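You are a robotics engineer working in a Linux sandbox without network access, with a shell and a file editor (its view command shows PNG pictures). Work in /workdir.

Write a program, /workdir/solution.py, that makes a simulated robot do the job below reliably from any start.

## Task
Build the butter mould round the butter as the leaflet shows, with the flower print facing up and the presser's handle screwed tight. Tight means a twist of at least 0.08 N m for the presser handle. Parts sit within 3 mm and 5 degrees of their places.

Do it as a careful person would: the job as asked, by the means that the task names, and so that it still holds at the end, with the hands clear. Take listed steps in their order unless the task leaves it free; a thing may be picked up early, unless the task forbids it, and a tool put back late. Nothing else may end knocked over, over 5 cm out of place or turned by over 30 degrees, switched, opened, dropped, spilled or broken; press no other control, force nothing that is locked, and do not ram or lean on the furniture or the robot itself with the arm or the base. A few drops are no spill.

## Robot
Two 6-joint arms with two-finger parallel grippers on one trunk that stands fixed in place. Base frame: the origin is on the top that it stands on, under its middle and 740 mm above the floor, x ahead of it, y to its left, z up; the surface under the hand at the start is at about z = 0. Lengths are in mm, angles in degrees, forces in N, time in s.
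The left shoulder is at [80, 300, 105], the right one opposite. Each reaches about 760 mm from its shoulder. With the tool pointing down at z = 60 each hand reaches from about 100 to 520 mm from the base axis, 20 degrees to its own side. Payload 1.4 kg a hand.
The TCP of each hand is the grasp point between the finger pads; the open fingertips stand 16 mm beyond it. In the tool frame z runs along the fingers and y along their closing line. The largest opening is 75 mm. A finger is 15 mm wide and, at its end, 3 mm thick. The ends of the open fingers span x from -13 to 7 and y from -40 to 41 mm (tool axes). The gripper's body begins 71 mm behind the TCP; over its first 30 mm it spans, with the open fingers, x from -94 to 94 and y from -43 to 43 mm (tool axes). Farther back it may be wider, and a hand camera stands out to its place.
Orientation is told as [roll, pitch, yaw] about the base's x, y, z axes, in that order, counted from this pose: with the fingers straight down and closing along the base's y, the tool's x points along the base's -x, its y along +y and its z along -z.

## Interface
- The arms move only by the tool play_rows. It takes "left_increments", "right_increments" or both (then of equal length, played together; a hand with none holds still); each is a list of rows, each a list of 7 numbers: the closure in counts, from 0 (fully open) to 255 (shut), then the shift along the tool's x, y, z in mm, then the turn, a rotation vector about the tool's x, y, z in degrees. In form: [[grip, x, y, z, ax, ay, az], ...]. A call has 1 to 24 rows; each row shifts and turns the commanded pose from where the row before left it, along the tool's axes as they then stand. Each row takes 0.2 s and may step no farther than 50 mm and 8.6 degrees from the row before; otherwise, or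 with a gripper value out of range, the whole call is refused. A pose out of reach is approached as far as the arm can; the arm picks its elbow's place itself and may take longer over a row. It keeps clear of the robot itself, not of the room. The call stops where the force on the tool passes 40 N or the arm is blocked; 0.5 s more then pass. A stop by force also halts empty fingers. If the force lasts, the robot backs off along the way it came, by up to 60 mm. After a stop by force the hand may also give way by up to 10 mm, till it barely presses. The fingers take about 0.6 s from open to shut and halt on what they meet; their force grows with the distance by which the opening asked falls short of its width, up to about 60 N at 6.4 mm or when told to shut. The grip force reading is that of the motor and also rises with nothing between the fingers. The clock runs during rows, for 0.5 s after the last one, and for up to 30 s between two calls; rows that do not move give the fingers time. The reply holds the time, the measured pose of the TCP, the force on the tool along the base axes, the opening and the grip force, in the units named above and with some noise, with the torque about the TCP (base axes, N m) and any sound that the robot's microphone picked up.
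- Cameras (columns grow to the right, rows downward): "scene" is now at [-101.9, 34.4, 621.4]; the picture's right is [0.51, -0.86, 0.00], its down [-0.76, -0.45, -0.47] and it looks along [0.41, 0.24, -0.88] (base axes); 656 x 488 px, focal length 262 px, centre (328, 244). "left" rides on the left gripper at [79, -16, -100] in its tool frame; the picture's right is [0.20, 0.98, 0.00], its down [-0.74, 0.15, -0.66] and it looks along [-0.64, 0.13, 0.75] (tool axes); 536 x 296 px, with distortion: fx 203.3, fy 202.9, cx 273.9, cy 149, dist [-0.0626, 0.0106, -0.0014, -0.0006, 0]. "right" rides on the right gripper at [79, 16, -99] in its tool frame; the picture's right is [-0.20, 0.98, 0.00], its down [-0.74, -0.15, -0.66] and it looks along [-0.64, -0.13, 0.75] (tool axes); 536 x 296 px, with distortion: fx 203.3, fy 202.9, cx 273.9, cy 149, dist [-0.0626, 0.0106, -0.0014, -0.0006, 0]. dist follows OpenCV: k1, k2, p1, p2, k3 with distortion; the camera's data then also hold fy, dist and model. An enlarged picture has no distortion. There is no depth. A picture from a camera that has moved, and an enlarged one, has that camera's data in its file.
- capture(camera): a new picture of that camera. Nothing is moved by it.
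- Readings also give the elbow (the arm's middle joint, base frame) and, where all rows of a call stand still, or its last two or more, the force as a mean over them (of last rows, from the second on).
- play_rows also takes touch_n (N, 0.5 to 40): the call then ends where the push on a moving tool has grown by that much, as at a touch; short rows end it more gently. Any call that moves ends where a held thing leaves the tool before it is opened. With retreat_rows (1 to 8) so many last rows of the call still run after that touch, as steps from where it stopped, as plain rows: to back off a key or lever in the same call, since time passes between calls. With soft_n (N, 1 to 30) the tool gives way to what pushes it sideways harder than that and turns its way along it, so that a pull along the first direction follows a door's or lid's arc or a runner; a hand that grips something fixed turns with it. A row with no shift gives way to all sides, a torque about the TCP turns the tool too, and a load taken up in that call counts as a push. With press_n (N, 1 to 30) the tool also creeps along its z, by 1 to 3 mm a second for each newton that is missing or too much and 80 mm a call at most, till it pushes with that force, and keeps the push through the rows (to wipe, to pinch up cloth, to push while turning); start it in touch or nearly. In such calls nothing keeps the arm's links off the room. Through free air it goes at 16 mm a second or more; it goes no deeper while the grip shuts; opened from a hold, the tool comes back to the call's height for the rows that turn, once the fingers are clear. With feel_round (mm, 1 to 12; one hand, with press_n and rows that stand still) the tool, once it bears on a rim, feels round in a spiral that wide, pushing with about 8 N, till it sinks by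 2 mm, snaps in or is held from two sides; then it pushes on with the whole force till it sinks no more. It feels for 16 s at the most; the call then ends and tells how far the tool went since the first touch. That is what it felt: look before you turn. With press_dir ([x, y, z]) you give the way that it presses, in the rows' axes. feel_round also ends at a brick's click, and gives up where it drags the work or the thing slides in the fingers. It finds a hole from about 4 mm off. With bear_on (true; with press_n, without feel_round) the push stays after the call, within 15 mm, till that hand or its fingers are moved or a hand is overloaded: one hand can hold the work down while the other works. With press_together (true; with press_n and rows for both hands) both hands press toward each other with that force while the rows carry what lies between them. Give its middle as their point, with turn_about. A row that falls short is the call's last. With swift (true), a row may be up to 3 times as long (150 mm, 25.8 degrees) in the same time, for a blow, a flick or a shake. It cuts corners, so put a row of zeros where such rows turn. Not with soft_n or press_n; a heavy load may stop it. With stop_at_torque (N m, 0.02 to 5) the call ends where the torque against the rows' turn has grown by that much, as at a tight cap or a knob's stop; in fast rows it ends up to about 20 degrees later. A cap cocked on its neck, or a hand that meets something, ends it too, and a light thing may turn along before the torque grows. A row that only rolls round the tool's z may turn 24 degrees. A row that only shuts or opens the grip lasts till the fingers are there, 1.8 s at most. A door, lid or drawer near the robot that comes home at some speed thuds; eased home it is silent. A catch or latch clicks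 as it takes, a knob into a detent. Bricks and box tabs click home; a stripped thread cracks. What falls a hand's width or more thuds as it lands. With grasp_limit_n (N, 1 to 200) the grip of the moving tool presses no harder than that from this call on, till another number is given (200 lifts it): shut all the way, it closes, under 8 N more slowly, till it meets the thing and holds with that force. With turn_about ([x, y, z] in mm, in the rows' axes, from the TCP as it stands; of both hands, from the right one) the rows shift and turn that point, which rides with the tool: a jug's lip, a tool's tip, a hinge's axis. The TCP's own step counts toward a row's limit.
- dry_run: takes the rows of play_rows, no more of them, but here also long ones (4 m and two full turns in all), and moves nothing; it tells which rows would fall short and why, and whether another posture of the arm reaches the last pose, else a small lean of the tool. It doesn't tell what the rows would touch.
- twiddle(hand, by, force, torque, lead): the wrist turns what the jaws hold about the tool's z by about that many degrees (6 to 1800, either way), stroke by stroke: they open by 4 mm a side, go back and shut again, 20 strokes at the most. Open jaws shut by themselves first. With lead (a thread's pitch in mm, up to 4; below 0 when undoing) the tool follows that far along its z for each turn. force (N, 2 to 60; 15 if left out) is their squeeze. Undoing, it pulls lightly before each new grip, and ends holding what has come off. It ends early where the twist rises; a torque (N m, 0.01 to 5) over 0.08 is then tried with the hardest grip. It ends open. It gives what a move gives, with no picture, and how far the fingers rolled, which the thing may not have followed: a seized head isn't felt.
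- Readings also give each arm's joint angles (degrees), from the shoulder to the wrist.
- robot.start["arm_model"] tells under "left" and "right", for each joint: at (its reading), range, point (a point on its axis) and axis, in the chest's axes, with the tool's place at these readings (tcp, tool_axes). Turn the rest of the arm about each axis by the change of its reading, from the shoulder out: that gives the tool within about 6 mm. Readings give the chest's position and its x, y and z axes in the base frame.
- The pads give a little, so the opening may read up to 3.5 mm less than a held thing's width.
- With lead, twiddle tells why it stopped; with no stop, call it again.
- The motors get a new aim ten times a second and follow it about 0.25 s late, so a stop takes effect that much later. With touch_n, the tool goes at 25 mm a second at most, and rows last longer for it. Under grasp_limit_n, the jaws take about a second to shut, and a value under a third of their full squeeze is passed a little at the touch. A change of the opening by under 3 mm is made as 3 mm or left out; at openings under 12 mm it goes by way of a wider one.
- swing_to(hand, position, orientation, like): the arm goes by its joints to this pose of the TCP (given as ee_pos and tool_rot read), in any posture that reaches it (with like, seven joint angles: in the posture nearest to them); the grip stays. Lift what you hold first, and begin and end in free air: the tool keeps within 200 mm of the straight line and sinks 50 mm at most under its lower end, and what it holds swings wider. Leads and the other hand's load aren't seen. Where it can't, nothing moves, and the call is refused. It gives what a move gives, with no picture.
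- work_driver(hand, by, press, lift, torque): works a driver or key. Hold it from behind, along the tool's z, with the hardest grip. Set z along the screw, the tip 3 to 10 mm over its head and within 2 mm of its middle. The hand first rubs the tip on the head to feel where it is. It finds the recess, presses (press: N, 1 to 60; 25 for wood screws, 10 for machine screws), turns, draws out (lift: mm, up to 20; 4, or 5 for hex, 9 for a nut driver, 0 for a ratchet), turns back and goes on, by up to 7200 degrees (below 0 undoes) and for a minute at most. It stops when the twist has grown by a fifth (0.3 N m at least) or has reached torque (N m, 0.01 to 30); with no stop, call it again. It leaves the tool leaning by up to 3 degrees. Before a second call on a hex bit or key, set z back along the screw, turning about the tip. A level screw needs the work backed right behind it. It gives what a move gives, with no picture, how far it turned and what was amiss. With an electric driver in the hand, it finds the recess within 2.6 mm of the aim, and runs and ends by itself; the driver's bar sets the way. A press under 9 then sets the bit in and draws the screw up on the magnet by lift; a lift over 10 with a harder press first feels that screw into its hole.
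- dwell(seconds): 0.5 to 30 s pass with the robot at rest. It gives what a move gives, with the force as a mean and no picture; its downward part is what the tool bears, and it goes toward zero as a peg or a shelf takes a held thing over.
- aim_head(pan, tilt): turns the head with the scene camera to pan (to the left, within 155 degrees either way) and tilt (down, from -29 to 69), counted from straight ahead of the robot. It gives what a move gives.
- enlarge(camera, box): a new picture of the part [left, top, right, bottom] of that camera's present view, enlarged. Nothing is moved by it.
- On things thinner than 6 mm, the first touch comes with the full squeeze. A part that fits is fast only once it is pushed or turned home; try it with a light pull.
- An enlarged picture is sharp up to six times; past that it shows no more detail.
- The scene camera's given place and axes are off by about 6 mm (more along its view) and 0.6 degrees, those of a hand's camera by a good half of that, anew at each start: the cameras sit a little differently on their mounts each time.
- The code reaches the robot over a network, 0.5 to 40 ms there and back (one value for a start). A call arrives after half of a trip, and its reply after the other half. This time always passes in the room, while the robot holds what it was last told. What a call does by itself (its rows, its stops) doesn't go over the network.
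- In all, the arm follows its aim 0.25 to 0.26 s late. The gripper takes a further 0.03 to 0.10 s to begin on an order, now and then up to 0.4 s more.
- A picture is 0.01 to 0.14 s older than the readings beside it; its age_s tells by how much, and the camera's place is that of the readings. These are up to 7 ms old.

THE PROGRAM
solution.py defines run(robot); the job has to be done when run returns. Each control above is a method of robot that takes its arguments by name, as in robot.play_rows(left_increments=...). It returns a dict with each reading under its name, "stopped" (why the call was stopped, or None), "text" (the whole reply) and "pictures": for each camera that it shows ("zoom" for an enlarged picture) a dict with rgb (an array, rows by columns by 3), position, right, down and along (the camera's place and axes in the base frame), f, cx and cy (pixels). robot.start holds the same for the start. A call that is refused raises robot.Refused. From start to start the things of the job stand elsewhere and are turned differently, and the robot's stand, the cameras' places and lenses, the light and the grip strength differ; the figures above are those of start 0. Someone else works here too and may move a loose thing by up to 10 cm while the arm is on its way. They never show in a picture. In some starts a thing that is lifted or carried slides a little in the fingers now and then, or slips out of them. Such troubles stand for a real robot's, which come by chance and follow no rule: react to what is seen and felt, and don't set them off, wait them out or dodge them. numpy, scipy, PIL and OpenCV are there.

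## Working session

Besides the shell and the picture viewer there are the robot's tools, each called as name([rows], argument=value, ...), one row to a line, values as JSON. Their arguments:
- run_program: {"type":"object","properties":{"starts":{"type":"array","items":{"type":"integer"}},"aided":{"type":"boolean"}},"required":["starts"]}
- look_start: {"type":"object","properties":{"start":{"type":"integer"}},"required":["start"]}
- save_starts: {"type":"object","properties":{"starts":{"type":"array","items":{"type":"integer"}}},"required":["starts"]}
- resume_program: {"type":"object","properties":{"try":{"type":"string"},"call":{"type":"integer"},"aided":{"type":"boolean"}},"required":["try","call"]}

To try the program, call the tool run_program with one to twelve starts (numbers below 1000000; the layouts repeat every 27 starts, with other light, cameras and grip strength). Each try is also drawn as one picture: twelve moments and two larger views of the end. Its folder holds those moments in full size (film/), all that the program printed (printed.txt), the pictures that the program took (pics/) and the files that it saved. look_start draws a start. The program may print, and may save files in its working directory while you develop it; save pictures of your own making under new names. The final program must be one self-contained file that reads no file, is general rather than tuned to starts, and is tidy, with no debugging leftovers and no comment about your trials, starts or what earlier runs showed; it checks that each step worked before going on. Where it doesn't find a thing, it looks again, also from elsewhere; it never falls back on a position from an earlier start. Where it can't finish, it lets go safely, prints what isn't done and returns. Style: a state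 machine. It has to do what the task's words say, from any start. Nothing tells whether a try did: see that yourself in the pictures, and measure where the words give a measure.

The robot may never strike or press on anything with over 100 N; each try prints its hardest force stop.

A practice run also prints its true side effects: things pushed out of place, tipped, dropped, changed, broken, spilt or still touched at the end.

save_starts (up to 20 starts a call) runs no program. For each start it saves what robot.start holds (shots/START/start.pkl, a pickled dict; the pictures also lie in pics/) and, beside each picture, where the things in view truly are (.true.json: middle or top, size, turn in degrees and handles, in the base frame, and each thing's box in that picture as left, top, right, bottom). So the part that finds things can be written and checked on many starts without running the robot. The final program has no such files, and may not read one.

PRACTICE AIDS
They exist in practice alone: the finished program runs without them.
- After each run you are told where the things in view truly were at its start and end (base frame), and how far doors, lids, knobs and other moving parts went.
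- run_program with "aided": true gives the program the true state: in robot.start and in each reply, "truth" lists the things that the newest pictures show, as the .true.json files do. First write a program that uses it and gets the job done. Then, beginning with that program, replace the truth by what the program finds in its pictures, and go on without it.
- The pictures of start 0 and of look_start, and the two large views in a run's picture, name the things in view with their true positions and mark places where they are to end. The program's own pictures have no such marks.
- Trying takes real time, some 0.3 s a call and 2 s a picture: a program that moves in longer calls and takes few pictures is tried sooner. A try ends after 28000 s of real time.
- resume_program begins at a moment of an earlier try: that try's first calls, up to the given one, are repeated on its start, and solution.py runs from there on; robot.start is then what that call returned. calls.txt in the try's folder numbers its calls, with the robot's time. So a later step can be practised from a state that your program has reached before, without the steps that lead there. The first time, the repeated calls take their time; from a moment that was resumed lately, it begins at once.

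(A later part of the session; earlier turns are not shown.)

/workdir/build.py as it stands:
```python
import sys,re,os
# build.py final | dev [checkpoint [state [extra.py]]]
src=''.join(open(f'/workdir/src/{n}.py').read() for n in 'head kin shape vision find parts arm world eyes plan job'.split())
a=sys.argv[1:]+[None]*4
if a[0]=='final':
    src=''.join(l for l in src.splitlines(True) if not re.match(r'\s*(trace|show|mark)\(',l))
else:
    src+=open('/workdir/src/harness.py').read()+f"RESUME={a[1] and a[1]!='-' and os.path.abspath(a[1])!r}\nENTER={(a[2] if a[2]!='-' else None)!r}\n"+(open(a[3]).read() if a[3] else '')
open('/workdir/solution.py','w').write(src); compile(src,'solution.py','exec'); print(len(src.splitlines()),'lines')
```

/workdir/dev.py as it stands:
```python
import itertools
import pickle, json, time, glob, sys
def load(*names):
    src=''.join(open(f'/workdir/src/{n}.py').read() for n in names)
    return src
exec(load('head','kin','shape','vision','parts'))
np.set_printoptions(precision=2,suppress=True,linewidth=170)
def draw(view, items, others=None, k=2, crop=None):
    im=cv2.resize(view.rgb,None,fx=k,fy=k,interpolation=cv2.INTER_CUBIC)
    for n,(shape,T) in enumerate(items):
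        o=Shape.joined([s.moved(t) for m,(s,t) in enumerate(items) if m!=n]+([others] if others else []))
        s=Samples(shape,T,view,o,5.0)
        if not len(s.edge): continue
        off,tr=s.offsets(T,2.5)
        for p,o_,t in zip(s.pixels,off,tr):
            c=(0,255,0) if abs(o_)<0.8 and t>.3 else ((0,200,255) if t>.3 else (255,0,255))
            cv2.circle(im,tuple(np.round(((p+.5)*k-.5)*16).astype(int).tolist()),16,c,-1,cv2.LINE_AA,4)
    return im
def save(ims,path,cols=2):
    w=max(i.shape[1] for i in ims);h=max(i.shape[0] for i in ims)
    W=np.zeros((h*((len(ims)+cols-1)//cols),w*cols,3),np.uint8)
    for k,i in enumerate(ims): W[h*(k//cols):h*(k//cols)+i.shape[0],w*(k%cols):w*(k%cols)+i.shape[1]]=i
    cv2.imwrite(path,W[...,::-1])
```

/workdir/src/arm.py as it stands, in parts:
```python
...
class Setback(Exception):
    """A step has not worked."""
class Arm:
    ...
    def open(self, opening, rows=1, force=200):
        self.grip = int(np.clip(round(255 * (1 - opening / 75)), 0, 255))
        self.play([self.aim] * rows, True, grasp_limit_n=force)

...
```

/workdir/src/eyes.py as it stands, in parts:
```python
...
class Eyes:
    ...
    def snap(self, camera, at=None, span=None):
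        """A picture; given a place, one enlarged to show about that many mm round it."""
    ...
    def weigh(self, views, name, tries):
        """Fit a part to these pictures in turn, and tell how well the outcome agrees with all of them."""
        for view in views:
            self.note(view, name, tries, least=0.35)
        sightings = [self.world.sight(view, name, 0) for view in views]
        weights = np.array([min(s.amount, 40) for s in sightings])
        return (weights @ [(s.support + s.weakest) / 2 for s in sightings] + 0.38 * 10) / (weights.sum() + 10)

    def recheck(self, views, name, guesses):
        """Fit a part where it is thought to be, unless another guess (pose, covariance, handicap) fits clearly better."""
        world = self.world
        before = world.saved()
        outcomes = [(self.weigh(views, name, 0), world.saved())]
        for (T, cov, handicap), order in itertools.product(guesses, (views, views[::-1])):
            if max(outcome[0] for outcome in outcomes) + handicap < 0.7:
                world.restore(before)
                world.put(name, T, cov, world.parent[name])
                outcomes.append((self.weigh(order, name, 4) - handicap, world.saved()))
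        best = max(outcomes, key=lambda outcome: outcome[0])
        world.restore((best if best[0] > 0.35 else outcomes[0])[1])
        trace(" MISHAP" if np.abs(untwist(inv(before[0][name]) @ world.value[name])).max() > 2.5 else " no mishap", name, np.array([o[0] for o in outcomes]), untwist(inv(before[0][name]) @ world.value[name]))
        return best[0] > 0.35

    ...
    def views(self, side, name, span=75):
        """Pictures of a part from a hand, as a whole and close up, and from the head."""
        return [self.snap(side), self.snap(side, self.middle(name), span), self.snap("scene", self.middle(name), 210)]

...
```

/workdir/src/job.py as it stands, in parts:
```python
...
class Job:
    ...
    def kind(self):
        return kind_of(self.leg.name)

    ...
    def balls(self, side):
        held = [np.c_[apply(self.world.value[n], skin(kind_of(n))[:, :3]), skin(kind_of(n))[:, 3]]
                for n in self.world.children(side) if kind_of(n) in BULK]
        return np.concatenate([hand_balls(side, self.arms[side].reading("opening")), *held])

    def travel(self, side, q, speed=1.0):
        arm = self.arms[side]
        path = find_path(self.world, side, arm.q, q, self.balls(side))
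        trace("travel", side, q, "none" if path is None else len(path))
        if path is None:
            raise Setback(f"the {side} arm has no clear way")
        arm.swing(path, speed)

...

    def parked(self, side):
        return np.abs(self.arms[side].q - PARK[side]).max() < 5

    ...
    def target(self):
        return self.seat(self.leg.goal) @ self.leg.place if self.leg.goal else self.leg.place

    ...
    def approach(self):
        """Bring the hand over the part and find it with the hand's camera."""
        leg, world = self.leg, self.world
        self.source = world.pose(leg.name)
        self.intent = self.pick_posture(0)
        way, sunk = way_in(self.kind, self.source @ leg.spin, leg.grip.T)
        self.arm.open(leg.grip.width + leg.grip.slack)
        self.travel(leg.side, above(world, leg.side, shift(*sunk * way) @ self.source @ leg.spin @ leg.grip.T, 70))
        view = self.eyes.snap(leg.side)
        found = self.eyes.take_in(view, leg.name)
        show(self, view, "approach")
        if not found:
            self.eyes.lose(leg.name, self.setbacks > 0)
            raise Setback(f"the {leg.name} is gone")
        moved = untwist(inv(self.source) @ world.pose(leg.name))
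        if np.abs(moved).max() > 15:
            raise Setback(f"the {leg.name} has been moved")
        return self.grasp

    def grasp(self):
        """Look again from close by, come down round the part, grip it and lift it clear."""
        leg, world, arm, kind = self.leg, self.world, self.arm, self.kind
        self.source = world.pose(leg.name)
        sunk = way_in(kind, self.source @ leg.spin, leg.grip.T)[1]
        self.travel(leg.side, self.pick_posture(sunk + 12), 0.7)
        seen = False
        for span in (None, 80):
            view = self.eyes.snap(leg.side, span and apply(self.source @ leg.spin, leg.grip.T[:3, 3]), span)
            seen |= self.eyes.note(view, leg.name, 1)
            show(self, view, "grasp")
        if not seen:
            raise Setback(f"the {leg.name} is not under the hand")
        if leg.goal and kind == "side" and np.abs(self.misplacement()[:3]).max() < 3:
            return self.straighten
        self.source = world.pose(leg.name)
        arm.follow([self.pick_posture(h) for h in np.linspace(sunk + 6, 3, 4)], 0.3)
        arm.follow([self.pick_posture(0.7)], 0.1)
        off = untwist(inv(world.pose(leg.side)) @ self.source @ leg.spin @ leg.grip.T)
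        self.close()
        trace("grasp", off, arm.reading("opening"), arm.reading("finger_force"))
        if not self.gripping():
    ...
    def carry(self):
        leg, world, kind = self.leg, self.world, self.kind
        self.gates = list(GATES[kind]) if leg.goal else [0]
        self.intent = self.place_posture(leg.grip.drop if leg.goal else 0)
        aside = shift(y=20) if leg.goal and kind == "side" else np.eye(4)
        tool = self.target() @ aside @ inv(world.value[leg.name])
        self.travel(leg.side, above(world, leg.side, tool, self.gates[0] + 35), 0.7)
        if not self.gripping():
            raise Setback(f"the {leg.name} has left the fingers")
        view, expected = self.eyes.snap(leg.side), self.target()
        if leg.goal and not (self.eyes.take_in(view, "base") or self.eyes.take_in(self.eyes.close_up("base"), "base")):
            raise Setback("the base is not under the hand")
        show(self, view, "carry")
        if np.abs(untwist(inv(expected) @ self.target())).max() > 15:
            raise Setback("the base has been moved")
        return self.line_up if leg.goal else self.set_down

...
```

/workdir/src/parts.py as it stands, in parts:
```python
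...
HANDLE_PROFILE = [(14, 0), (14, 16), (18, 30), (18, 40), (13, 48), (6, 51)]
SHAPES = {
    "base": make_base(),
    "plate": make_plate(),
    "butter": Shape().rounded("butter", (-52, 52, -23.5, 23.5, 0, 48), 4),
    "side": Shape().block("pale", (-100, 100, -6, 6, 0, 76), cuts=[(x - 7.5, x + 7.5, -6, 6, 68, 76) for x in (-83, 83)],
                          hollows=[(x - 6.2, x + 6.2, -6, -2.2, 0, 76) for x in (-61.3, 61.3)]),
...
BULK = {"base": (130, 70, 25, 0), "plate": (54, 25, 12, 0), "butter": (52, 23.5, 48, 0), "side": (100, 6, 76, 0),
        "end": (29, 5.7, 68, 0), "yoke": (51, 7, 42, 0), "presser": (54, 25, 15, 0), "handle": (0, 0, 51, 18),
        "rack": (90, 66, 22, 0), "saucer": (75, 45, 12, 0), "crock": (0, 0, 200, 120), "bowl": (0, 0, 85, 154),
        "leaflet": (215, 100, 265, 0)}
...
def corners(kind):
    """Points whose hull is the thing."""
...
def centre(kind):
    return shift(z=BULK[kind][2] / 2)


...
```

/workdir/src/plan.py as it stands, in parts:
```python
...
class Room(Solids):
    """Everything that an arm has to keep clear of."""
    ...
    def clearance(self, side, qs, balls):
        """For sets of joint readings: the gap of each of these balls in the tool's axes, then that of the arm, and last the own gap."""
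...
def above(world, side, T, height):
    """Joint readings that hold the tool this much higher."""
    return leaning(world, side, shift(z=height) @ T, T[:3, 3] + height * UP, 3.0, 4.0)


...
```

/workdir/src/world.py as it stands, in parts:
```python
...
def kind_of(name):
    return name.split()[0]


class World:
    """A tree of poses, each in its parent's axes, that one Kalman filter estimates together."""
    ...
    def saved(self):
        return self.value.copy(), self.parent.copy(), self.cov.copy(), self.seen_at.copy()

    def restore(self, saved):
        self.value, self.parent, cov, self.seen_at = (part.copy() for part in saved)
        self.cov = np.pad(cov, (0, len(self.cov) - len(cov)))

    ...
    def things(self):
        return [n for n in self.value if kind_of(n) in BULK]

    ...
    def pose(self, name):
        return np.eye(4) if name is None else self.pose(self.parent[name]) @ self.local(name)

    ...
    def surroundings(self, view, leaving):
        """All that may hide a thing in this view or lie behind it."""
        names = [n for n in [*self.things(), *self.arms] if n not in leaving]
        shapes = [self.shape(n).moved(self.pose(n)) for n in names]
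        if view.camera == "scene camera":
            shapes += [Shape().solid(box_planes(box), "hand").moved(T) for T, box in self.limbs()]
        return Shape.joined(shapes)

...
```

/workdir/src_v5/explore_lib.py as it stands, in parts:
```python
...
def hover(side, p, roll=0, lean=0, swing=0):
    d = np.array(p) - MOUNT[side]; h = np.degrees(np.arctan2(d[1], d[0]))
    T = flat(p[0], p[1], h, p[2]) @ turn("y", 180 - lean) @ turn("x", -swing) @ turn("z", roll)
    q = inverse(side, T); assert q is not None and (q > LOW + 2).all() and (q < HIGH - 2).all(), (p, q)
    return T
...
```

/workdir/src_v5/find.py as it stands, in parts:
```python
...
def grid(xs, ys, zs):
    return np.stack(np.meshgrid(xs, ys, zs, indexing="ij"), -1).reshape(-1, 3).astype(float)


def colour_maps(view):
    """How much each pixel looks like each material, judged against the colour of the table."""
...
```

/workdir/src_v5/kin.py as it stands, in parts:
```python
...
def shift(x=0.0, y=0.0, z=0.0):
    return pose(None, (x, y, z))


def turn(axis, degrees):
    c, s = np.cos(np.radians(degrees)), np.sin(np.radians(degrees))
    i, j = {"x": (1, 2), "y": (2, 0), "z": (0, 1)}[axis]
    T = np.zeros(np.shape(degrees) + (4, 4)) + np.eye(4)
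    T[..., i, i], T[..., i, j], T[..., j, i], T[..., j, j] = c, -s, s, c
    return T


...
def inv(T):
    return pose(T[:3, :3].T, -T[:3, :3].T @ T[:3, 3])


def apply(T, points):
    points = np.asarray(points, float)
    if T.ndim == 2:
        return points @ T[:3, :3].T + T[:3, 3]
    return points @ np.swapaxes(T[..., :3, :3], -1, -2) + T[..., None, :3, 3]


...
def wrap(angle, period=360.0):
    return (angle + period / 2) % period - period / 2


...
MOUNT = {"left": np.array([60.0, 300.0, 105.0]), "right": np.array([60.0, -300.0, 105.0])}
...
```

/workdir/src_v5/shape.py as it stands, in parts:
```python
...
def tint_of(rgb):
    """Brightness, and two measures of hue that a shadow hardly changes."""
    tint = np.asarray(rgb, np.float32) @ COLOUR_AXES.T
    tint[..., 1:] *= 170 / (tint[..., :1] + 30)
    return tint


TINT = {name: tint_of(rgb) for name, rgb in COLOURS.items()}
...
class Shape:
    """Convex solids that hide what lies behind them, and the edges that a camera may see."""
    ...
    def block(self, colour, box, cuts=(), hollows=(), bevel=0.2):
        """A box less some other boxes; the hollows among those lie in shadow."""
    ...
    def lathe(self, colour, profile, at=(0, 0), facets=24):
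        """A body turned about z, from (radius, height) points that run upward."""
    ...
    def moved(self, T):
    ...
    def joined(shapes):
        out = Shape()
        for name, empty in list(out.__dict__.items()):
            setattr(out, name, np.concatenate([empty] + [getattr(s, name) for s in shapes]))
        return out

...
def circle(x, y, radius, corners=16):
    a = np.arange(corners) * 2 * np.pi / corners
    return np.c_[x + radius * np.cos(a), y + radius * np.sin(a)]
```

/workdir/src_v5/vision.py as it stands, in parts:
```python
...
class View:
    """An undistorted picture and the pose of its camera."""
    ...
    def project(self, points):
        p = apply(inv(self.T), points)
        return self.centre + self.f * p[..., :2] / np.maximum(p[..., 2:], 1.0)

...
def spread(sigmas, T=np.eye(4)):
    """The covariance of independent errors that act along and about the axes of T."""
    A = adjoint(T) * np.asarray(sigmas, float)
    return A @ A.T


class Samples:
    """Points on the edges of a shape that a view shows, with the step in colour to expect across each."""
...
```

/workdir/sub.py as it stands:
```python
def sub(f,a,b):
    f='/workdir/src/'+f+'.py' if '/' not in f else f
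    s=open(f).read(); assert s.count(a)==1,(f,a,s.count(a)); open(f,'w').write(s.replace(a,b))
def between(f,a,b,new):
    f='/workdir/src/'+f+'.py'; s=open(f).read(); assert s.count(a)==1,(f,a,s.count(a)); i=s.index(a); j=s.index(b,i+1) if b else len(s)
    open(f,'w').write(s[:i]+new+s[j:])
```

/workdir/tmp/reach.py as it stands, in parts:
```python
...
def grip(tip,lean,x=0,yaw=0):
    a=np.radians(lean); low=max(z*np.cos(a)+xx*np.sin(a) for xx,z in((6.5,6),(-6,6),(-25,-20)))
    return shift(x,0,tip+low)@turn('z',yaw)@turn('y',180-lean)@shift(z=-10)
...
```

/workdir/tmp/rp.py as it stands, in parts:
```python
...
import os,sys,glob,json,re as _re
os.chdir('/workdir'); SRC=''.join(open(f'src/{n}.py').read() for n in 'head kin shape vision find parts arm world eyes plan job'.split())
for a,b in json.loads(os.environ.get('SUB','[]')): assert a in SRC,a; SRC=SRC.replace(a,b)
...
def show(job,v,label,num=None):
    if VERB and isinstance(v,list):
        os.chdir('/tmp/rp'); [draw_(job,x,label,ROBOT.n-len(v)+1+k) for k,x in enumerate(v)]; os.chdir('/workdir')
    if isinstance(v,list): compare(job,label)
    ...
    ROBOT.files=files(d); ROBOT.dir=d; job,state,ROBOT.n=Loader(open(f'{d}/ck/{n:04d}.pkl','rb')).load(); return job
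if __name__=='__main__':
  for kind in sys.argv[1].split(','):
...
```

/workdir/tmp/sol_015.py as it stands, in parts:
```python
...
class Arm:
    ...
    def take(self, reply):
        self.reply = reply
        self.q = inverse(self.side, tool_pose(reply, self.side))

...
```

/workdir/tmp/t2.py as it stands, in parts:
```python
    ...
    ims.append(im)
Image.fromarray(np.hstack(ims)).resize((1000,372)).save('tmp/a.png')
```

```bash
cd /workdir && python3 - <<'E'
from sub import *
sub('job','    def parked(self, side):','''    def hover(self, tool, height, speed):
        """Go over a pose of the tool; a hand whose camera leans under it is drawn back, as far as there is room, to see below."""
        world, side = self.world, self.leg.side
        back = -tool[:2, 2] * (tool[2, 0] < -0.45)
        qs = np.array([above(world, side, shift(*distance * back) @ tool, height) for distance in (80, 55, 30, 0)])
        self.travel(side, qs[np.argmax(np.minimum(Room(world).clearance(side, qs, self.balls(side)).min(1), 15))], speed)

    def parked(self, side):''')
sub('job','self.travel(leg.side, above(world, leg.side, shift(*sunk * way) @ self.source @ leg.spin @ leg.grip.T, 70))','self.hover(shift(*sunk * way) @ self.source @ leg.spin @ leg.grip.T, 70, 1.0)')
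sub('job','''        tool = self.target() @ aside @ inv(world.value[leg.name])
        self.travel(leg.side, above(world, leg.side, tool, self.gates[0] + 35), 0.7)
''','''        self.hover(self.target() @ aside @ inv(world.value[leg.name]), self.gates[0] + 35, 0.7)
''')
between('job','        seen = False\n','        if leg.goal and kind == "side" and np.abs','''        views = [self.eyes.snap(leg.side), self.eyes.snap(leg.side, apply(self.source @ leg.spin, leg.grip.T[:3, 3]), 80)]
        seen = self.eyes.recheck(views, leg.name, [(world.value[leg.name], spread([4, 3, 2.5, 1, 1, 2]), 0.1)], 1)
        show(self, views, "grasp")
        if not seen:
            raise Setback(f"the {leg.name} is not under the hand")
''')
sub('eyes','def recheck(self, views, name, guesses):','def recheck(self, views, name, guesses, tries=0):')
sub('eyes','outcomes = [(self.weigh(views, name, 0), world.saved())]','outcomes = [(self.weigh(views, name, tries), world.saved())]')
E
cat /tmp/pp.sh; python3 tmp/p1.py 0 3 4 8 15 23 2>&1 | cut -c1-170; python3 build.py dev - - tmp/drop.py
```

```text
cd /workdir; python3 tmp/p1.py $(seq 0 13) > /tmp/pa.txt & python3 tmp/p1.py $(seq 14 26) > /tmp/pb.txt; wait; cat /tmp/pa.txt /tmp/pb.txt
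0 pl:l0o[11](5) bu:l10 si:l15 si:l5>l10 en:l30 en:l-15(4) yo:l15 yo:l-35o(6) pr:l15 ha:l50>l15 4s
3 pl:l20o bu:l20 si:l30 si:r30 en:r30 en:r50 yo:l20 yo:? pr:r45[17] ha:r-45>r20(3) 4s
4 pl:l10 bu:r15 si:l15 si:l20 en:l-20 en:r30 yo:l15 yo:r15o pr:r25 ha:r-85>r-40>r15 5s
8 pl:l10 bu:l15 si:l15 si:l15>l10 en:l35 en:l55(4) yo:l-20 yo:l50(5) pr:l25[16] ha:r-40>l20(4) 4s
15 pl:r15 bu:r5 si:r25 si:l10 en:l25 en:r45 yo:r15 yo:r25 pr:r10 ha:r-40>r10 4s
23 pl:l5 bu:l15 si:l10 si:l10>l5 en:l5 en:l15>r55 yo:l20 yo:l35(5) pr:l30 ha:r50>l15 6s
2353 lines
```

run_program(starts=[108,111,112,116,123,101,104,107], aided=true)

```text
start 108: the program ran to its end; ended at 189 s after 134 calls; force stops 0; side effects: none; picture: runs/039_start108/film.png
truly, at the start (base frame, mm): butter mould base middle [431.0, 371.0, 18.0], turned -9.0 degrees; flower print plate middle [83.0, 105.0, 6.0], turned -102.0 degrees; chilled butter block middle [480.0, 195.0, 24.0], turned -103.0 degrees; grooved side board middle [220.0, 466.0, 46.0], turned -122.0 degrees; end board middle [118.0, 475.0, 42.0], turned -32.0 degrees; clamping yoke middle [367.0, 770.0, 21.0], turned 70.0 degrees; grooved side board middle [181.0, 490.0, 46.0], turned -122.0 degrees; end board middle [167.0, 554.0, 42.0], turned -32.0 degrees; clamping yoke middle [242.0, 655.0, 21.0], turned -59.0 degrees; presser plate middle [168.0, -52.0, 15.0], turned 24.0 degrees; presser handle middle [343.0, -37.0, 17.0], turned -58.0 degrees; milk setting bowl middle [538.0, -160.0, 42.0], turned -94.0 degrees; butter saucer middle [311.0, 88.0, 6.0], turned -94.0 degrees; leaflet middle [682.0, 300.0, 133.0], turned -94.0 degrees; board rack middle [181.0, 490.0, 11.0], turned -122.0 degrees
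truly, at the end (base frame, mm): butter mould base middle [431.0, 371.0, 18.0], turned -9.0 degrees; flower print plate middle [83.0, 105.0, 6.0], turned -102.0 degrees; chilled butter block middle [480.0, 195.0, 24.0], turned -103.0 degrees; grooved side board middle [220.0, 466.0, 46.0], turned -122.0 degrees; end board middle [74.0, 474.0, 19.0], turned 148.0 degrees; clamping yoke middle [367.0, 770.0, 21.0], turned 70.0 degrees; grooved side board middle [181.0, 490.0, 46.0], turned -122.0 degrees; end board middle [131.0, 568.0, 19.0], turned 148.0 degrees; clamping yoke middle [292.0, 552.0, 17.0], turned 61.0 degrees; presser plate middle [279.0, -7.0, 23.0], turned 52.0 degrees; presser handle middle [343.0, -37.0, 17.0], turned -58.0 degrees; board rack middle [181.0, 490.0, 11.0], turned -122.0 degrees

start 111: the program ran to its end; ended at 257 s after 151 calls; force stops 0; side effects: none; picture: runs/039_start111/film.png
truly, at the start (base frame, mm): butter mould base middle [398.0, -45.0, 18.0], turned -11.0 degrees; flower print plate middle [119.0, -172.0, 6.0], turned 173.0 degrees; chilled butter block middle [194.0, 60.0, 24.0], turned 63.0 degrees; grooved side board middle [461.0, 156.0, 46.0], turned -114.0 degrees; end board middle [358.0, 150.0, 42.0], turned -24.0 degrees; clamping yoke middle [418.0, 333.0, 21.0], turned -71.0 degrees; grooved side board middle [419.0, 175.0, 46.0], turned -114.0 degrees; end board middle [396.0, 236.0, 42.0], turned -24.0 degrees; presser plate middle [160.0, -415.0, 15.0], turned 62.0 degrees; presser handle middle [348.0, -429.0, 17.0], turned -117.0 degrees; butter saucer middle [333.0, -264.0, 6.0], turned -91.0 degrees; board rack middle [419.0, 175.0, 11.0], turned -114.0 degrees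; cream crock middle [606.0, 449.0, 97.0], turned -91.0 degrees; milk setting bowl middle [573.0, -500.0, 42.0], turned -91.0 degrees; leaflet middle [655.0, -58.0, 133.0], turned -92.0 degrees
truly, at the end (base frame, mm): butter mould base middle [398.0, -45.0, 18.0], turned -11.0 degrees; flower print plate middle [119.0, -172.0, 6.0], turned 173.0 degrees; chilled butter block middle [194.0, 60.0, 24.0], turned 63.0 degrees; grooved side board middle [461.0, 156.0, 46.0], turned -114.0 degrees; end board middle [356.0, 173.0, 28.0], turned -23.0 degrees; clamping yoke middle [379.0, 320.0, 7.0], turned 63.0 degrees; grooved side board middle [419.0, 175.0, 46.0], turned -114.0 degrees; end board middle [376.0, 286.0, 20.0], turned 156.0 degrees; clamping yoke middle [215.0, 418.0, 21.0], turned 95.0 degrees; presser plate middle [257.0, -378.0, 15.0], turned 91.0 degrees; presser handle middle [348.0, -429.0, 17.0], turned -117.0 degrees; board rack middle [419.0, 175.0, 11.0], turned -114.0 degrees; cream crock middle [606.0, 449.0, 97.0], turned -91.0 degrees

start 112: the program ran to its end; ended at 240 s after 150 calls; force stops 0; side effects: none; picture: runs/039_start112/film.png
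truly, at the start (base frame, mm): butter mould base middle [300.0, -52.0, 18.0], turned -79.0 degrees; flower print plate middle [125.0, -114.0, 6.0], turned 102.0 degrees; chilled butter block middle [483.0, -107.0, 24.0], turned -139.0 degrees; grooved side board middle [380.0, 219.0, 46.0], turned -74.0 degrees; end board middle [304.0, 149.0, 42.0], turned 16.0 degrees; clamping yoke middle [14.0, 159.0, 21.0], turned 45.0 degrees; grooved side board middle [336.0, 206.0, 46.0], turned -74.0 degrees; end board middle [279.0, 239.0, 42.0], turned 16.0 degrees; clamping yoke middle [306.0, 400.0, 21.0], turned -82.0 degrees; presser plate middle [450.0, -443.0, 15.0], turned 136.0 degrees; presser handle middle [253.0, -307.0, 17.0], turned -124.0 degrees; butter saucer middle [398.0, -287.0, 6.0], turned -81.0 degrees; board rack middle [336.0, 206.0, 11.0], turned -74.0 degrees; cream crock middle [539.0, 464.0, 97.0], turned -81.0 degrees; milk setting bowl middle [675.0, -476.0, 42.0], turned -81.0 degrees; leaflet middle [682.0, 81.0, 133.0], turned -82.0 degrees
truly, at the end (base frame, mm): butter mould base middle [300.0, -52.0, 18.0], turned -79.0 degrees; flower print plate middle [125.0, -114.0, 6.0], turned 102.0 degrees; chilled butter block middle [483.0, -107.0, 24.0], turned -139.0 degrees; grooved side board middle [373.0, 217.0, 46.0], turned -74.0 degrees; end board middle [302.0, -73.0, 57.0], turned -32.0 degrees; clamping yoke middle [50.0, 147.0, 7.0], turned -143.0 degrees; grooved side board middle [336.0, 206.0, 46.0], turned -75.0 degrees; end board middle [279.0, 239.0, 42.0], turned 15.0 degrees; clamping yoke middle [382.0, 362.0, 7.0], turned 75.0 degrees; presser plate middle [452.0, -306.0, 26.0], turned 179.0 degrees; presser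 handle middle [253.0, -307.0, 17.0], turned -124.0 degrees

start 116: the program ran to its end; ended at 194 s after 136 calls; force stops 0; side effects: none; picture: runs/039_start116/film.png
truly, at the start (base frame, mm): butter mould base middle [492.0, 172.0, 18.0], turned -175.0 degrees; flower print plate middle [267.0, 42.0, 6.0], turned -102.0 degrees; chilled butter block middle [192.0, 86.0, 24.0], turned 63.0 degrees; grooved side board middle [461.0, 492.0, 46.0], turned -105.0 degrees; end board middle [360.0, 470.0, 42.0], turned -15.0 degrees; clamping yoke middle [148.0, 438.0, 21.0], turned -141.0 degrees; grooved side board middle [417.0, 504.0, 46.0], turned -105.0 degrees; end board middle [385.0, 561.0, 42.0], turned -15.0 degrees; clamping yoke middle [558.0, 560.0, 21.0], turned 168.0 degrees; presser plate middle [100.0, -71.0, 15.0], turned -11.0 degrees; presser handle middle [265.0, -203.0, 17.0], turned 8.0 degrees; milk setting bowl middle [550.0, -294.0, 42.0], turned -102.0 degrees; board rack middle [417.0, 504.0, 11.0], turned -105.0 degrees; butter saucer middle [359.0, -18.0, 6.0], turned -102.0 degrees
truly, at the end (base frame, mm): butter mould base middle [492.0, 172.0, 18.0], turned -175.0 degrees; flower print plate middle [267.0, 42.0, 6.0], turned -102.0 degrees; chilled butter block middle [192.0, 86.0, 24.0], turned 63.0 degrees; grooved side board middle [461.0, 492.0, 46.0], turned -105.0 degrees; end board middle [360.0, 468.0, 42.0], turned -15.0 degrees; clamping yoke middle [254.0, 385.0, 7.0], turned 77.0 degrees; grooved side board middle [417.0, 504.0, 46.0], turned -105.0 degrees; end board middle [389.0, 522.0, 56.0], turned -32.0 degrees; clamping yoke middle [558.0, 560.0, 21.0], turned 168.0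 degrees; presser plate middle [232.0, -62.0, 15.0], turned -6.0 degrees; presser handle middle [265.0, -203.0, 17.0], turned 8.0 degrees; board rack middle [417.0, 504.0, 11.0], turned -105.0 degrees

start 123: the program ran to its end; ended at 276 s after 155 calls; force stops 0; side effects: none; picture: runs/039_start123/film.png
truly, at the start (base frame, mm): butter mould base middle [263.0, -75.0, 18.0], turned -23.0 degrees; flower print plate middle [464.0, -65.0, 6.0], turned -87.0 degrees; chilled butter block middle [264.0, -321.0, 24.0], turned 86.0 degrees; grooved side board middle [337.0, 241.0, 46.0], turned -92.0 degrees; end board middle [243.0, 197.0, 42.0], turned -2.0 degrees; clamping yoke middle [99.0, 97.0, 21.0], turned -167.0 degrees; grooved side board middle [291.0, 243.0, 46.0], turned -92.0 degrees; end board middle [246.0, 291.0, 42.0], turned -2.0 degrees; clamping yoke middle [163.0, 221.0, 21.0], turned 27.0 degrees; presser plate middle [338.0, -465.0, 15.0], turned -76.0 degrees; presser handle middle [461.0, -455.0, 17.0], turned -45.0 degrees; butter saucer middle [413.0, -287.0, 6.0], turned -79.0 degrees; board rack middle [291.0, 243.0, 11.0], turned -92.0 degrees; cream crock middle [528.0, 468.0, 97.0], turned -79.0 degrees; leaflet middle [615.0, 101.0, 133.0], turned -87.0 degrees; milk setting bowl middle [697.0, -467.0, 42.0], turned -79.0 degrees
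truly, at the end (base frame, mm): butter mould base middle [263.0, -75.0, 18.0], turned -23.0 degrees; flower print plate middle [464.0, -65.0, 6.0], turned -87.0 degrees; chilled butter block middle [264.0, -321.0, 24.0], turned 86.0 degrees; grooved side board middle [337.0, 241.0, 46.0], turned -92.0 degrees; end board middle [208.0, 219.0, 20.0], turned 178.0 degrees; clamping yoke middle [144.0, 55.0, 21.0], turned 176.0 degrees; grooved side board middle [291.0, 243.0, 46.0], turned -92.0 degrees; end board middle [237.0, 282.0, 28.0], turned -1.0 degrees; clamping yoke middle [148.0, 200.0, 21.0], turned 62.0 degrees; presser plate middle [361.0, -324.0, 23.0], turned -65.0 degrees; presser handle middle [461.0, -455.0, 17.0], turned -45.0 degrees; board rack middle [291.0, 243.0, 11.0], turned -92.0 degrees; cream crock middle [528.0, 468.0, 97.0], turned -79.0 degrees; leaflet middle [615.0, 101.0, 133.0], turned -87.0 degrees

start 101: the program ran to its end; ended at 276 s after 151 calls; force stops 0; side effects: none; picture: runs/039_start101/film.png
truly, at the start (base frame, mm): butter mould base middle [423.0, -207.0, 18.0], turned 115.0 degrees; flower print plate middle [204.0, -281.0, 6.0], turned -64.0 degrees; chilled butter block middle [97.0, -459.0, 24.0], turned 80.0 degrees; grooved side board middle [240.0, 48.0, 46.0], turned -96.0 degrees; end board middle [144.0, 11.0, 42.0], turned -6.0 degrees; clamping yoke middle [372.0, 357.0, 21.0], turned 108.0 degrees; grooved side board middle [194.0, 53.0, 46.0], turned -96.0 degrees; end board middle [153.0, 104.0, 42.0], turned -6.0 degrees; clamping yoke middle [415.0, 89.0, 21.0], turned 91.0 degrees; presser plate middle [205.0, -572.0, 15.0], turned 161.0 degrees; presser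 handle middle [360.0, -616.0, 17.0], turned 158.0 degrees; butter saucer middle [332.0, -444.0, 6.0], turned -94.0 degrees; cream crock middle [633.0, 258.0, 97.0], turned -94.0 degrees; leaflet middle [661.0, -288.0, 133.0], turned -93.0 degrees; board rack middle [194.0, 53.0, 11.0], turned -96.0 degrees; milk setting bowl middle [562.0, -689.0, 42.0], turned -94.0 degrees
truly, at the end (base frame, mm): butter mould base middle [423.0, -207.0, 18.0], turned 115.0 degrees; flower print plate middle [204.0, -281.0, 6.0], turned -64.0 degrees; chilled butter block middle [97.0, -459.0, 24.0], turned 80.0 degrees; grooved side board middle [240.0, 48.0, 46.0], turned -96.0 degrees; end board middle [145.0, 26.0, 42.0], turned -7.0 degrees; clamping yoke middle [396.0, 154.0, 7.0], turned -150.0 degrees; grooved side board middle [194.0, 53.0, 46.0], turned -96.0 degrees; end board middle [160.0, 95.0, 42.0], turned -6.0 degrees; clamping yoke middle [395.0, 41.0, 21.0], turned 95.0 degrees; presser plate middle [237.0, -559.0, 15.0], turned 153.0 degrees; presser handle middle [360.0, -616.0, 17.0], turned 158.0 degrees; board rack middle [194.0, 53.0, 11.0], turned -96.0 degrees

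start 104: the program ran to its end; ended at 223 s after 143 calls; force stops 0; side effects: none; picture: runs/039_start104/film.png
truly, at the start (base frame, mm): butter mould base middle [398.0, 187.0, 18.0], turned -19.0 degrees; flower print plate middle [149.0, -6.0, 6.0], turned 99.0 degrees; chilled butter block middle [257.0, -64.0, 24.0], turned -101.0 degrees; grooved side board middle [453.0, 466.0, 46.0], turned -110.0 degrees; end board middle [350.0, 454.0, 42.0], turned -20.0 degrees; clamping yoke middle [524.0, 490.0, 21.0], turned 171.0 degrees; grooved side board middle [409.0, 482.0, 46.0], turned -110.0 degrees; end board middle [383.0, 543.0, 42.0], turned -20.0 degrees; clamping yoke middle [444.0, 745.0, 21.0], turned -63.0 degrees; presser plate middle [53.0, -125.0, 15.0], turned 51.0 degrees; presser handle middle [269.0, -235.0, 17.0], turned -39.0 degrees; milk setting bowl middle [534.0, -302.0, 42.0], turned -102.0 degrees; board rack middle [409.0, 482.0, 11.0], turned -110.0 degrees; butter saucer middle [342.0, -27.0, 6.0], turned -102.0 degrees
truly, at the end (base frame, mm): butter mould base middle [398.0, 187.0, 18.0], turned -19.0 degrees; flower print plate middle [149.0, -6.0, 6.0], turned 99.0 degrees; chilled butter block middle [257.0, -64.0, 24.0], turned -101.0 degrees; grooved side board middle [446.0, 470.0, 46.0], turned -110.0 degrees; end board middle [326.0, 484.0, 21.0], turned 160.0 degrees; clamping yoke middle [600.0, 416.0, 7.0], turned -6.0 degrees; grooved side board middle [456.0, 348.0, 17.0], turned -148.0 degrees; end board middle [383.0, 543.0, 42.0], turned -20.0 degrees; clamping yoke middle [465.0, 783.0, 7.0], turned 112.0 degrees; presser plate middle [83.0, -121.0, 15.0], turned 61.0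 degrees; presser handle middle [269.0, -235.0, 17.0], turned -39.0 degrees; board rack middle [409.0, 483.0, 11.0], turned -110.0 degrees; butter saucer middle [342.0, -27.0, 6.0], turned -102.0 degrees; leaflet middle [674.0, 82.0, 133.0], turned -110.0 degrees

start 107: the program ran to its end; ended at 208 s after 144 calls; force stops 0; side effects: none; picture: runs/039_start107/film.png
truly, at the start (base frame, mm): butter mould base middle [343.0, 276.0, 18.0], turned 114.0 degrees; flower print plate middle [114.0, -180.0, 6.0], turned -77.0 degrees; chilled butter block middle [333.0, 14.0, 28.0], turned -86.0 degrees; grooved side board middle [267.0, 531.0, 46.0], turned -84.0 degrees; end board middle [180.0, 475.0, 42.0], turned 6.0 degrees; clamping yoke middle [76.0, 612.0, 21.0], turned 113.0 degrees; grooved side board middle [221.0, 526.0, 46.0], turned -84.0 degrees; end board middle [170.0, 568.0, 42.0], turned 6.0 degrees; clamping yoke middle [83.0, 766.0, 21.0], turned -123.0 degrees; presser plate middle [149.0, 178.0, 15.0], turned -98.0 degrees; presser handle middle [183.0, -24.0, 17.0], turned 85.0 degrees; leaflet middle [590.0, 409.0, 133.0], turned -79.0 degrees; milk setting bowl middle [586.0, -168.0, 42.0], turned -83.0 degrees; butter saucer middle [333.0, 14.0, 6.0], turned -86.0 degrees; board rack middle [221.0, 526.0, 11.0], turned -84.0 degrees
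truly, at the end (base frame, mm): butter mould base middle [343.0, 276.0, 18.0], turned 114.0 degrees; flower print plate middle [114.0, -180.0, 6.0], turned -77.0 degrees; chilled butter block middle [333.0, 14.0, 28.0], turned -86.0 degrees; grooved side board middle [267.0, 531.0, 46.0], turned -84.0 degrees; end board middle [180.0, 477.0, 42.0], turned 4.0 degrees; clamping yoke middle [92.0, 670.0, 7.0], turned -39.0 degrees; grooved side board middle [221.0, 526.0, 46.0], turned -84.0 degrees; end board middle [163.0, 567.0, 42.0], turned 6.0 degrees; clamping yoke middle [99.0, 774.0, 7.0], turned 43.0 degrees; presser plate middle [221.0, 174.0, 15.0], turned 11.0 degrees; presser handle middle [183.0, -24.0, 17.0], turned 85.0 degrees; board rack middle [221.0, 526.0, 11.0], turned -84.0 degrees
```

```bash
cd /workdir; grep -h 'SETBACK\|STOPPED' runs/039*/log.txt | grep -v "left the tool" | sed 's/  */ /g' | awk '{print $3,$4, substr($0,length($0)-75)}' | sort | uniq -c | sort -rn | cut -c1-140
cat > tmp/dr.py <<'E'
# drop cases: CASES list; case_world(rec) -> (world, view)
_n=__name__; __name__='x'; exec(open('/workdir/tmp/rp.py').read()); __name__=_n
import pickle
CASES=[(d,i) for d in sorted(glob.glob('runs/035*')+glob.glob('runs/039*')) for i in range(len(pickle.load(open(d+'/drops.pkl','rb'))))]
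class FA:
    def __init__(s,q,o): s.q,s.o=q,o
    def reading(s,k): return s.o
def case(k): d,i=CASES[k]; return pickle.load(open(d+'/drops.pkl','rb'))[i]
def case_world(rec):
    w=World.__new__(World); w.arms={s:FA(rec['q'][s],rec['opening'][s]) for s in MOUNT}; w.slot=dict(rec['slot']); w.cov=rec['saved'][2]; w.restore(rec['saved'])
    v=View.__new__(View); v.__dict__.update(rec['view']); v.colour=tint_of(v.rgb); v.slopes={}
    return w,v
if __name__=='__main__':
    ims=[]
    for k in range(len(CASES)):
        c=case(k); t=c['truth']
        if (t[0],t[3],t[5]) in [('plate',6,0),('butter',24,0),('yoke',21,0),('presser',15,0)] or t[0]=='handle' and t[3]<18 or t[0]=='yoke' and t[3]==7 and k%3 or t[0]=='end' and t[3]==42 and k%2: continue
        w,v=case_world(c['views'][0]); p=v.project(np.array(t[1:4],float)).astype(int); r=int(v.f*(130 if t[0]=='side' else 85)/np.linalg.norm(v.T[:3,3]-t[1:4]))
        im=cv2.resize(cv2.getRectSubPix(v.rgb,(2*r,2*r),tuple(map(float,p))),(170,170),interpolation=cv2.INTER_AREA); cv2.putText(im,f'{k} {t[0]} z{t[3]} t{t[5]}',(2,12),0,.42,(0,255,255),1); ims.append(im)
    print(len(CASES),len(ims)); ims+=[ims[0]*0]*(-len(ims)%8)
    cv2.imwrite('tmp/a.png',np.vstack([np.hstack(ims[i:i+8]) for i in range(0,len(ims),8)])[...,::-1])
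E
python3 tmp/dr.py
```

```text
      1 SETBACK yoke e {leg.name} has been moved") <run_path>.Setback: the yoke 2 has been moved 
      1 SETBACK yoke e {leg.name} has been moved") <run_path>.Setback: the yoke 1 has been moved 
      1 SETBACK end Refused(got["refused"]) Refused: the rows must be a list of 1 to 24 entries 
65 32
```

View /workdir/tmp/a.png

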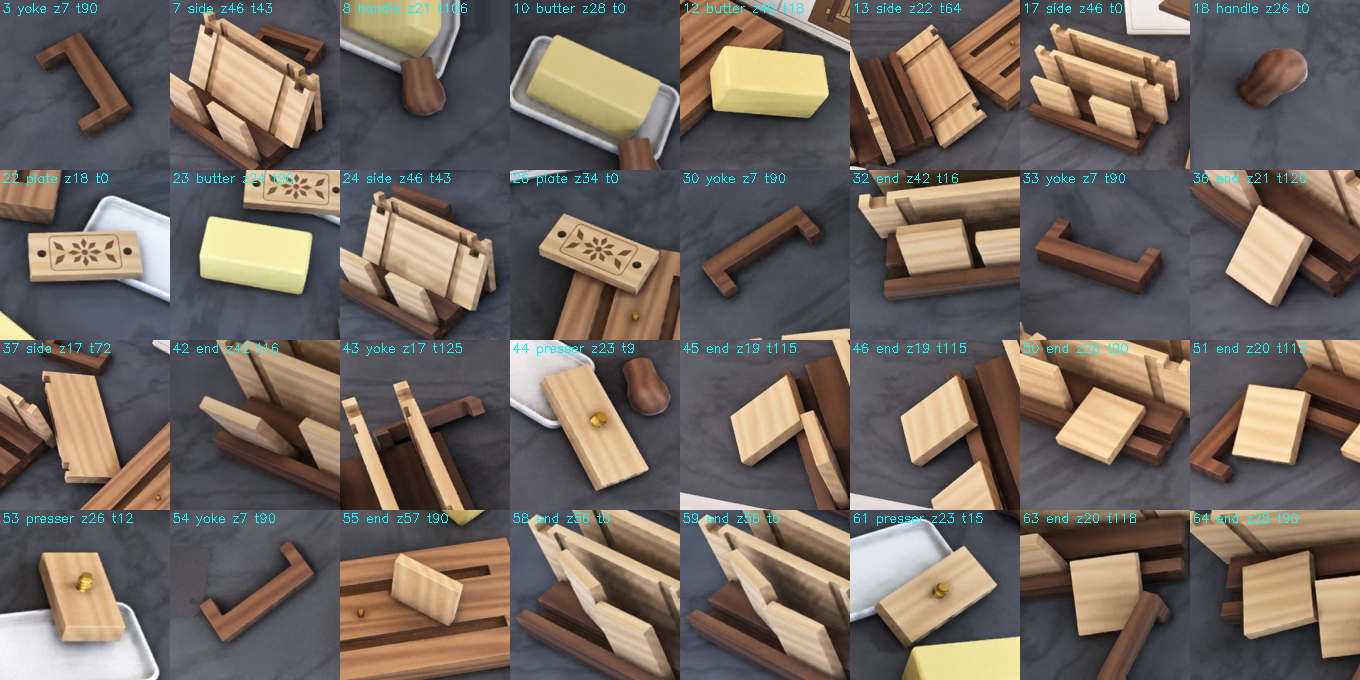

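```bash
cd /workdir && cat > src/rummage.py <<'E'


# ---------------------------------------------------------------- finding a part that lies any way

ROUGH = {**SHAPES, "handle": Shape().lathe("dark", HANDLE_PROFILE, facets=12),
         **{kind: Shape().block(colour, box) for kind, colour, box in (("plate", "pale", (-54, 54, -25, 25, 0, 12)),
            ("presser", "pale", (-54, 54, -25, 25, 0, 15)), ("butter", "butter", (-51, 51, -22.5, 22.5, 1, 47)))}}
LOOKS = {"table": "table", "hand": "table", "base": "wood", "pale": "wood", "dark": "clay", "hollow": "clay",
         "brass": "wood", "butter": "yellow", "white": "white"}
FLIPS = np.array([np.eye(4), turn("x", 180), turn("y", 180), turn("z", 180)])
SLANTS = 12


class Clues:
    """The colour and the edges in a view that the known things do not account for."""

    def __init__(self, world, view, kind):
        self.T, self.f, self.centre, self.size = world.pose(view.camera), view.f, view.centre, view.size
        view.T, (width, height) = self.T, view.size
        known, maps = world.surroundings(view, []), colour_maps(view)
        rays = view.rays(grid(np.arange(1, height + 1, 3), np.arange(1, width + 1, 3), [0])[:, 1::-1])
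        cast = np.concatenate([np.c_[known.cast(self.T[:3, 3], part)] for part in np.array_split(rays, 40)])
        cast = cast.reshape(-(-height // 3), -1, 4).repeat(3, 0).repeat(3, 1)[:height, :width]
        self.depth = cv2.dilate(cast[..., 0].astype(np.float32), np.ones((5, 5), np.uint8))
        expected = sum(maps[look] * (cast[..., 1] == TINT[colour][0]) for colour, look in LOOKS.items())
        own = maps[next(look for colour, look in LOOKS.items() if TINT[colour][0] == ROUGH[kind].tints[0, 0])]
        self.gain = (own - expected).astype(np.float32)
        self.distances = self.edge_distances(world, view)

    @staticmethod
    def edge_distances(world, view):
        """For faint and for strong edges of each slant: how many pixels it is to the nearest."""
        soft = cv2.GaussianBlur(view.colour, (0, 0), 0.9)
        gx, gy = cv2.Sobel(soft, -1, 1, 0), cv2.Sobel(soft, -1, 0, 1)
        slant = np.arctan2(2 * (gx * gy).sum(2), (gx * gx - gy * gy).sum(2)) / 2
        edges = [cv2.Canny(gx.astype(np.int16), gy.astype(np.int16), low, 1.5 * low, L2gradient=True) > 0 for low in (22, 55)]
        taken = np.zeros((SLANTS, *slant.shape), np.uint8)
        for name in world.things():
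            s = Samples(world.shape(name), world.pose(name), view, world.surroundings(view, [name]), 3.0)
            for pixel, (x, y), scale in zip(s.pixels.round().astype(int).tolist(), s.normals, s.scale):
                for k in np.arange(-1, 2) + round(np.arctan2(y, x) / np.pi * SLANTS):
                    cv2.circle(taken[k % SLANTS], pixel, int(2 + scale), 1, -1)
        return np.array([[cv2.distanceTransform(np.uint8(~e | (np.abs(wrap(slant / np.pi * SLANTS - k, SLANTS)) > 0.9)) | taken[k], cv2.DIST_L2, 3)
                          for k in range(SLANTS)] for e in edges]).reshape(2, -1)

    def seen(self, points):
        """The pixels of points in the camera's axes, and whether nothing known hides them."""
        depth = np.maximum(points[:, 2], 20)
        column, row = ((points[:, a] / depth * self.f + self.centre[a] + 0.5).astype(np.int32) for a in (0, 1))
        inside = (column >= 0) & (column < self.size[0]) & (row >= 0) & (row < self.size[1])
        pixel = (row * self.size[0] + column) * inside
        return pixel, inside & (self.depth.take(pixel) > depth - 5)


class Rummage:
    """A random search for the poses of a part that best account for the clues in several views."""

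    def __init__(self, world, kind, clues, place, reach):
        self.kind, self.clues, self.place, self.reach, self.random = kind, clues, place, reach, np.random.default_rng(0)
        shape = ROUGH[kind].moved(inv(centre(kind)))
        lengths = np.linalg.norm(shape.edges[:, 1] - shape.edges[:, 0], axis=1)
        counts = np.ceil(lengths / lengths.sum() * 50).astype(int)
        a, b, self.n1, self.n2 = shape.edges.repeat(counts, 0).transpose(1, 0, 2).astype(np.float32)
        along = np.concatenate([(np.arange(n) + 0.5) / n for n in counts]).astype(np.float32)
        self.points, self.creased = a + (b - a) * along[:, None], shape.creased.repeat(counts)
        self.pieces = (b - a) / np.float32(counts.repeat(counts)[:, None] * 2 * np.ptp(corners(kind), axis=0).sum())
        self.inner = self.points - 3.5 * (self.n1 + self.n2) / np.linalg.norm(self.n1 + self.n2, axis=1, keepdims=True)
        self.corner, sky = place[:2] - reach - 120, np.r_[place[:2], 1e5]
        steps = np.arange(0, 2 * reach + 240, 3)
        known = Shape.joined([world.shape(n).moved(world.pose(n)) for n in world.things()])
        self.heights = np.array([1e5 * (1 - np.minimum(known.cast(sky, grid([x], steps + self.corner[1], [0]) - sky)[0], 1))
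                                 for x in steps + self.corner[0]], np.float32)

    def hovering(self, poses):
        """How far the part would sink till it meets something."""
        x, y, z = np.moveaxis(apply(poses, self.inner), 2, 0)
        i, j = (np.clip((v - c) / 3 + 0.5, 0, len(self.heights) - 1).astype(int) for v, c in zip((x, y), self.corner))
        return (z - self.heights[i, j]).min(1) - 3

    def scores(self, poses, blur):
        if len(poses) > 2000:
            return np.concatenate([self.scores(part, blur) for part in np.array_split(poses, len(poses) // 1000)])
        total = -0.1 * np.minimum(np.abs(self.hovering(poses)) / 12, 1)
        for clues in self.clues:
            T = (inv(clues.T) @ poses).astype(np.float32)
            R, t = T[:, :3, :3], T[:, :3, 3:]
            pixel, seen = clues.seen(R @ self.inner.T + t)
            colour = (clues.gain.take(pixel) * seen).mean(1)
            points, pieces, eye = R @ self.points.T + t, R @ self.pieces.T, -(t * R).sum(1)
            front1, front2 = (eye @ n.T > (self.points * n).sum(1) for n in (self.n1, self.n2))
            pixel, seen = clues.seen(points)
            dx, dy = (pieces[:, a] - pieces[:, 2] * points[:, a] / points[:, 2] for a in (0, 1))
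            slant = np.rint(np.arctan2(-dx, dy) * np.float32(SLANTS / np.pi)).astype(np.int32) % SLANTS
            misses = clues.distances.take(pixel + slant * clues.gain.size, 1) / (1 + np.float32(blur * clues.f) / np.abs(points[:, 2]))
            met = (1 / (1 + misses * misses)).mean(0) - 0.3
            edges = (met * np.hypot(dx, dy) * (seen & ((front1 != front2) | (self.creased & front1)))).sum(1)
            total += (0.5 * colour + edges) / len(self.clues)
        return total

    def seeds(self, count):
        """Poses with a face or an edge down, most of them over clues of the part's colour."""
        random = self.random
        poses = np.tile(np.eye(4), (count, 1, 1))
        poses[:, :3, :3] = random.choice(Rotation.create_group("O").as_matrix(), count)
        poses = turn("z", random.uniform(0, 360, count)) @ turn("x", random.uniform(-45, 45, count) * (random.random(count) < 0.6)) @ poses
        places = self.place * [1, 1, 0] + random.uniform([-self.reach, -self.reach, 3], [self.reach, self.reach, 90], (count, 3))
        odds = np.zeros(count)
        for clues in self.clues:
            pixel, seen = clues.seen(apply(inv(clues.T), places))
            odds += 4 * clues.gain.take(pixel) * seen / len(self.clues)
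        places = random.choice(places, count, p=np.exp(odds) / np.exp(odds).sum())
        poses[:, :3, 3] = places - (poses[:, :3, :3] @ random.choice(self.inner, count)[..., None])[..., 0] * random.random((count, 1))
        poses[:, 2, 3] -= np.where(random.random(count) < 0.7, self.hovering(poses), apply(poses, self.points)[..., 2].min(1))
        return poses

    def poses(self, hunches):
        """The best poses, best first, with their scores."""
        poses, size = np.r_[self.seeds(60000), np.reshape(hunches, (-1, 4, 4)) @ centre(self.kind)], np.ptp(self.points, axis=0)
        lever = np.sqrt(size @ size - size * size) / 2
        for blur, keep, rounds in ((6, 2500, 12), (4, 600, 40), (2, 120, 100), (1, 30, 150)):
            scores = self.scores(poses, blur)
            poses, scores = poses[np.argsort(-scores)[:keep]], -np.sort(-scores)[:keep]
            for _ in range(rounds):
                steps = self.random.normal(0, blur, (keep, 6)) * self.random.choice([0, 0, 0.4, 1, 2.5], (keep, 6))
                moves = np.tile(np.eye(4), (keep, 1, 1))
                moves[:, :3, :3], moves[:, :3, 3] = Rotation.from_rotvec(steps[:, 3:] / lever).as_matrix(), steps[:, :3]
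                trials = poses @ moves @ self.random.choice(FLIPS, keep, p=[0.85, 0.05, 0.05, 0.05])
                gains = self.scores(trials, blur) - scores
                poses[gains > 0], scores = trials[gains > 0], scores + np.maximum(gains, 0)
        return [(scores[i], poses[i] @ inv(centre(self.kind))) for i in np.argsort(-scores)]
E
sed -i "s/world eyes plan job/world rummage eyes plan job/" build.py tmp/rp.py
cat > tmp/dr2.py <<'E'
__name__='y'; exec(open('/workdir/tmp/dr.py').read())
ks=eval(sys.argv[1]); os.makedirs('/tmp/dr',exist_ok=True)
for k in ks:
    c=case(k); kind=kind_of(c['name']); t0=time.time(); WV=[case_world(c['views'][i]) for i in eval(os.environ.get('VW','0,1,3'))]
    clues=[Clues(w,v,kind) for w,v in WV]; t1=time.time()
    r=Rummage(WV[-1][0],kind,clues,c['place'],120); res=r.poses([]); s,T=res[0]
    mid=apply(T,[0,0,14.5 if kind=='presser' else BULK[kind][2]/2]); e=np.linalg.norm(mid-c['truth'][1:4])
    same=sum(np.linalg.norm(apply(U,[0,0,BULK[kind][2]/2])-apply(T,[0,0,BULK[kind][2]/2]))<3 for _,U in res)
    print(k,kind[:2],'%.2f'%s,'e%.0f'%e,'n%d'%same,'d%.0f'%np.linalg.norm((c['place']-c['truth'][1:4])[:2]),'%.0f+%.0fs'%(t1-t0,time.time()-t1),flush=True)
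    pickle.dump(res,open(f'/tmp/dr/{k}.pkl','wb')); ims=[]
    for w,v in WV:
        v.T=w.pose(v.camera); im=v.rgb.copy(); sm=Samples(SHAPES[kind],T,v,w.surroundings(v,[]),3.0)
        p=v.project(np.array(c['truth'][1:4],float)); rr=int(v.f*(130 if kind=='side' else 85)/np.linalg.norm(v.T[:3,3]-mid))
        im=cv2.resize(cv2.getRectSubPix(im,(2*rr,2*rr),tuple(map(float,p))),(200,200),interpolation=cv2.INTER_CUBIC)
        for q in (sm.pixels-p)*100/rr+99.5: cv2.circle(im,tuple((q*16).round().astype(int).tolist()),8,(0,255,0),-1,cv2.LINE_AA,4)
        cv2.putText(im,f'{k}',(2,12),0,.42,(0,255,255),1); ims.append(im)
    cv2.imwrite(f'/tmp/dr/{k}.png',np.hstack(ims)[...,::-1])
E
cat > tmp/dr.sh <<'E'
cd /workdir; export OMP_NUM_THREADS=1; python3 tmp/dr2.py "range(0,65,2)" > /tmp/da.txt & python3 tmp/dr2.py "range(1,65,2)" > /tmp/db.txt; wait; sort -n /tmp/da.txt /tmp/db.txt > /tmp/d.txt
E
python3 tmp/dr2.py "[3,7,36]"
```

```text
3 yo 1.23 e3 n29 d12 1+2s
7 si 0.83 e16 n12 d26 1+3s
36 en 1.16 e6 n27 d42 1+2s
```

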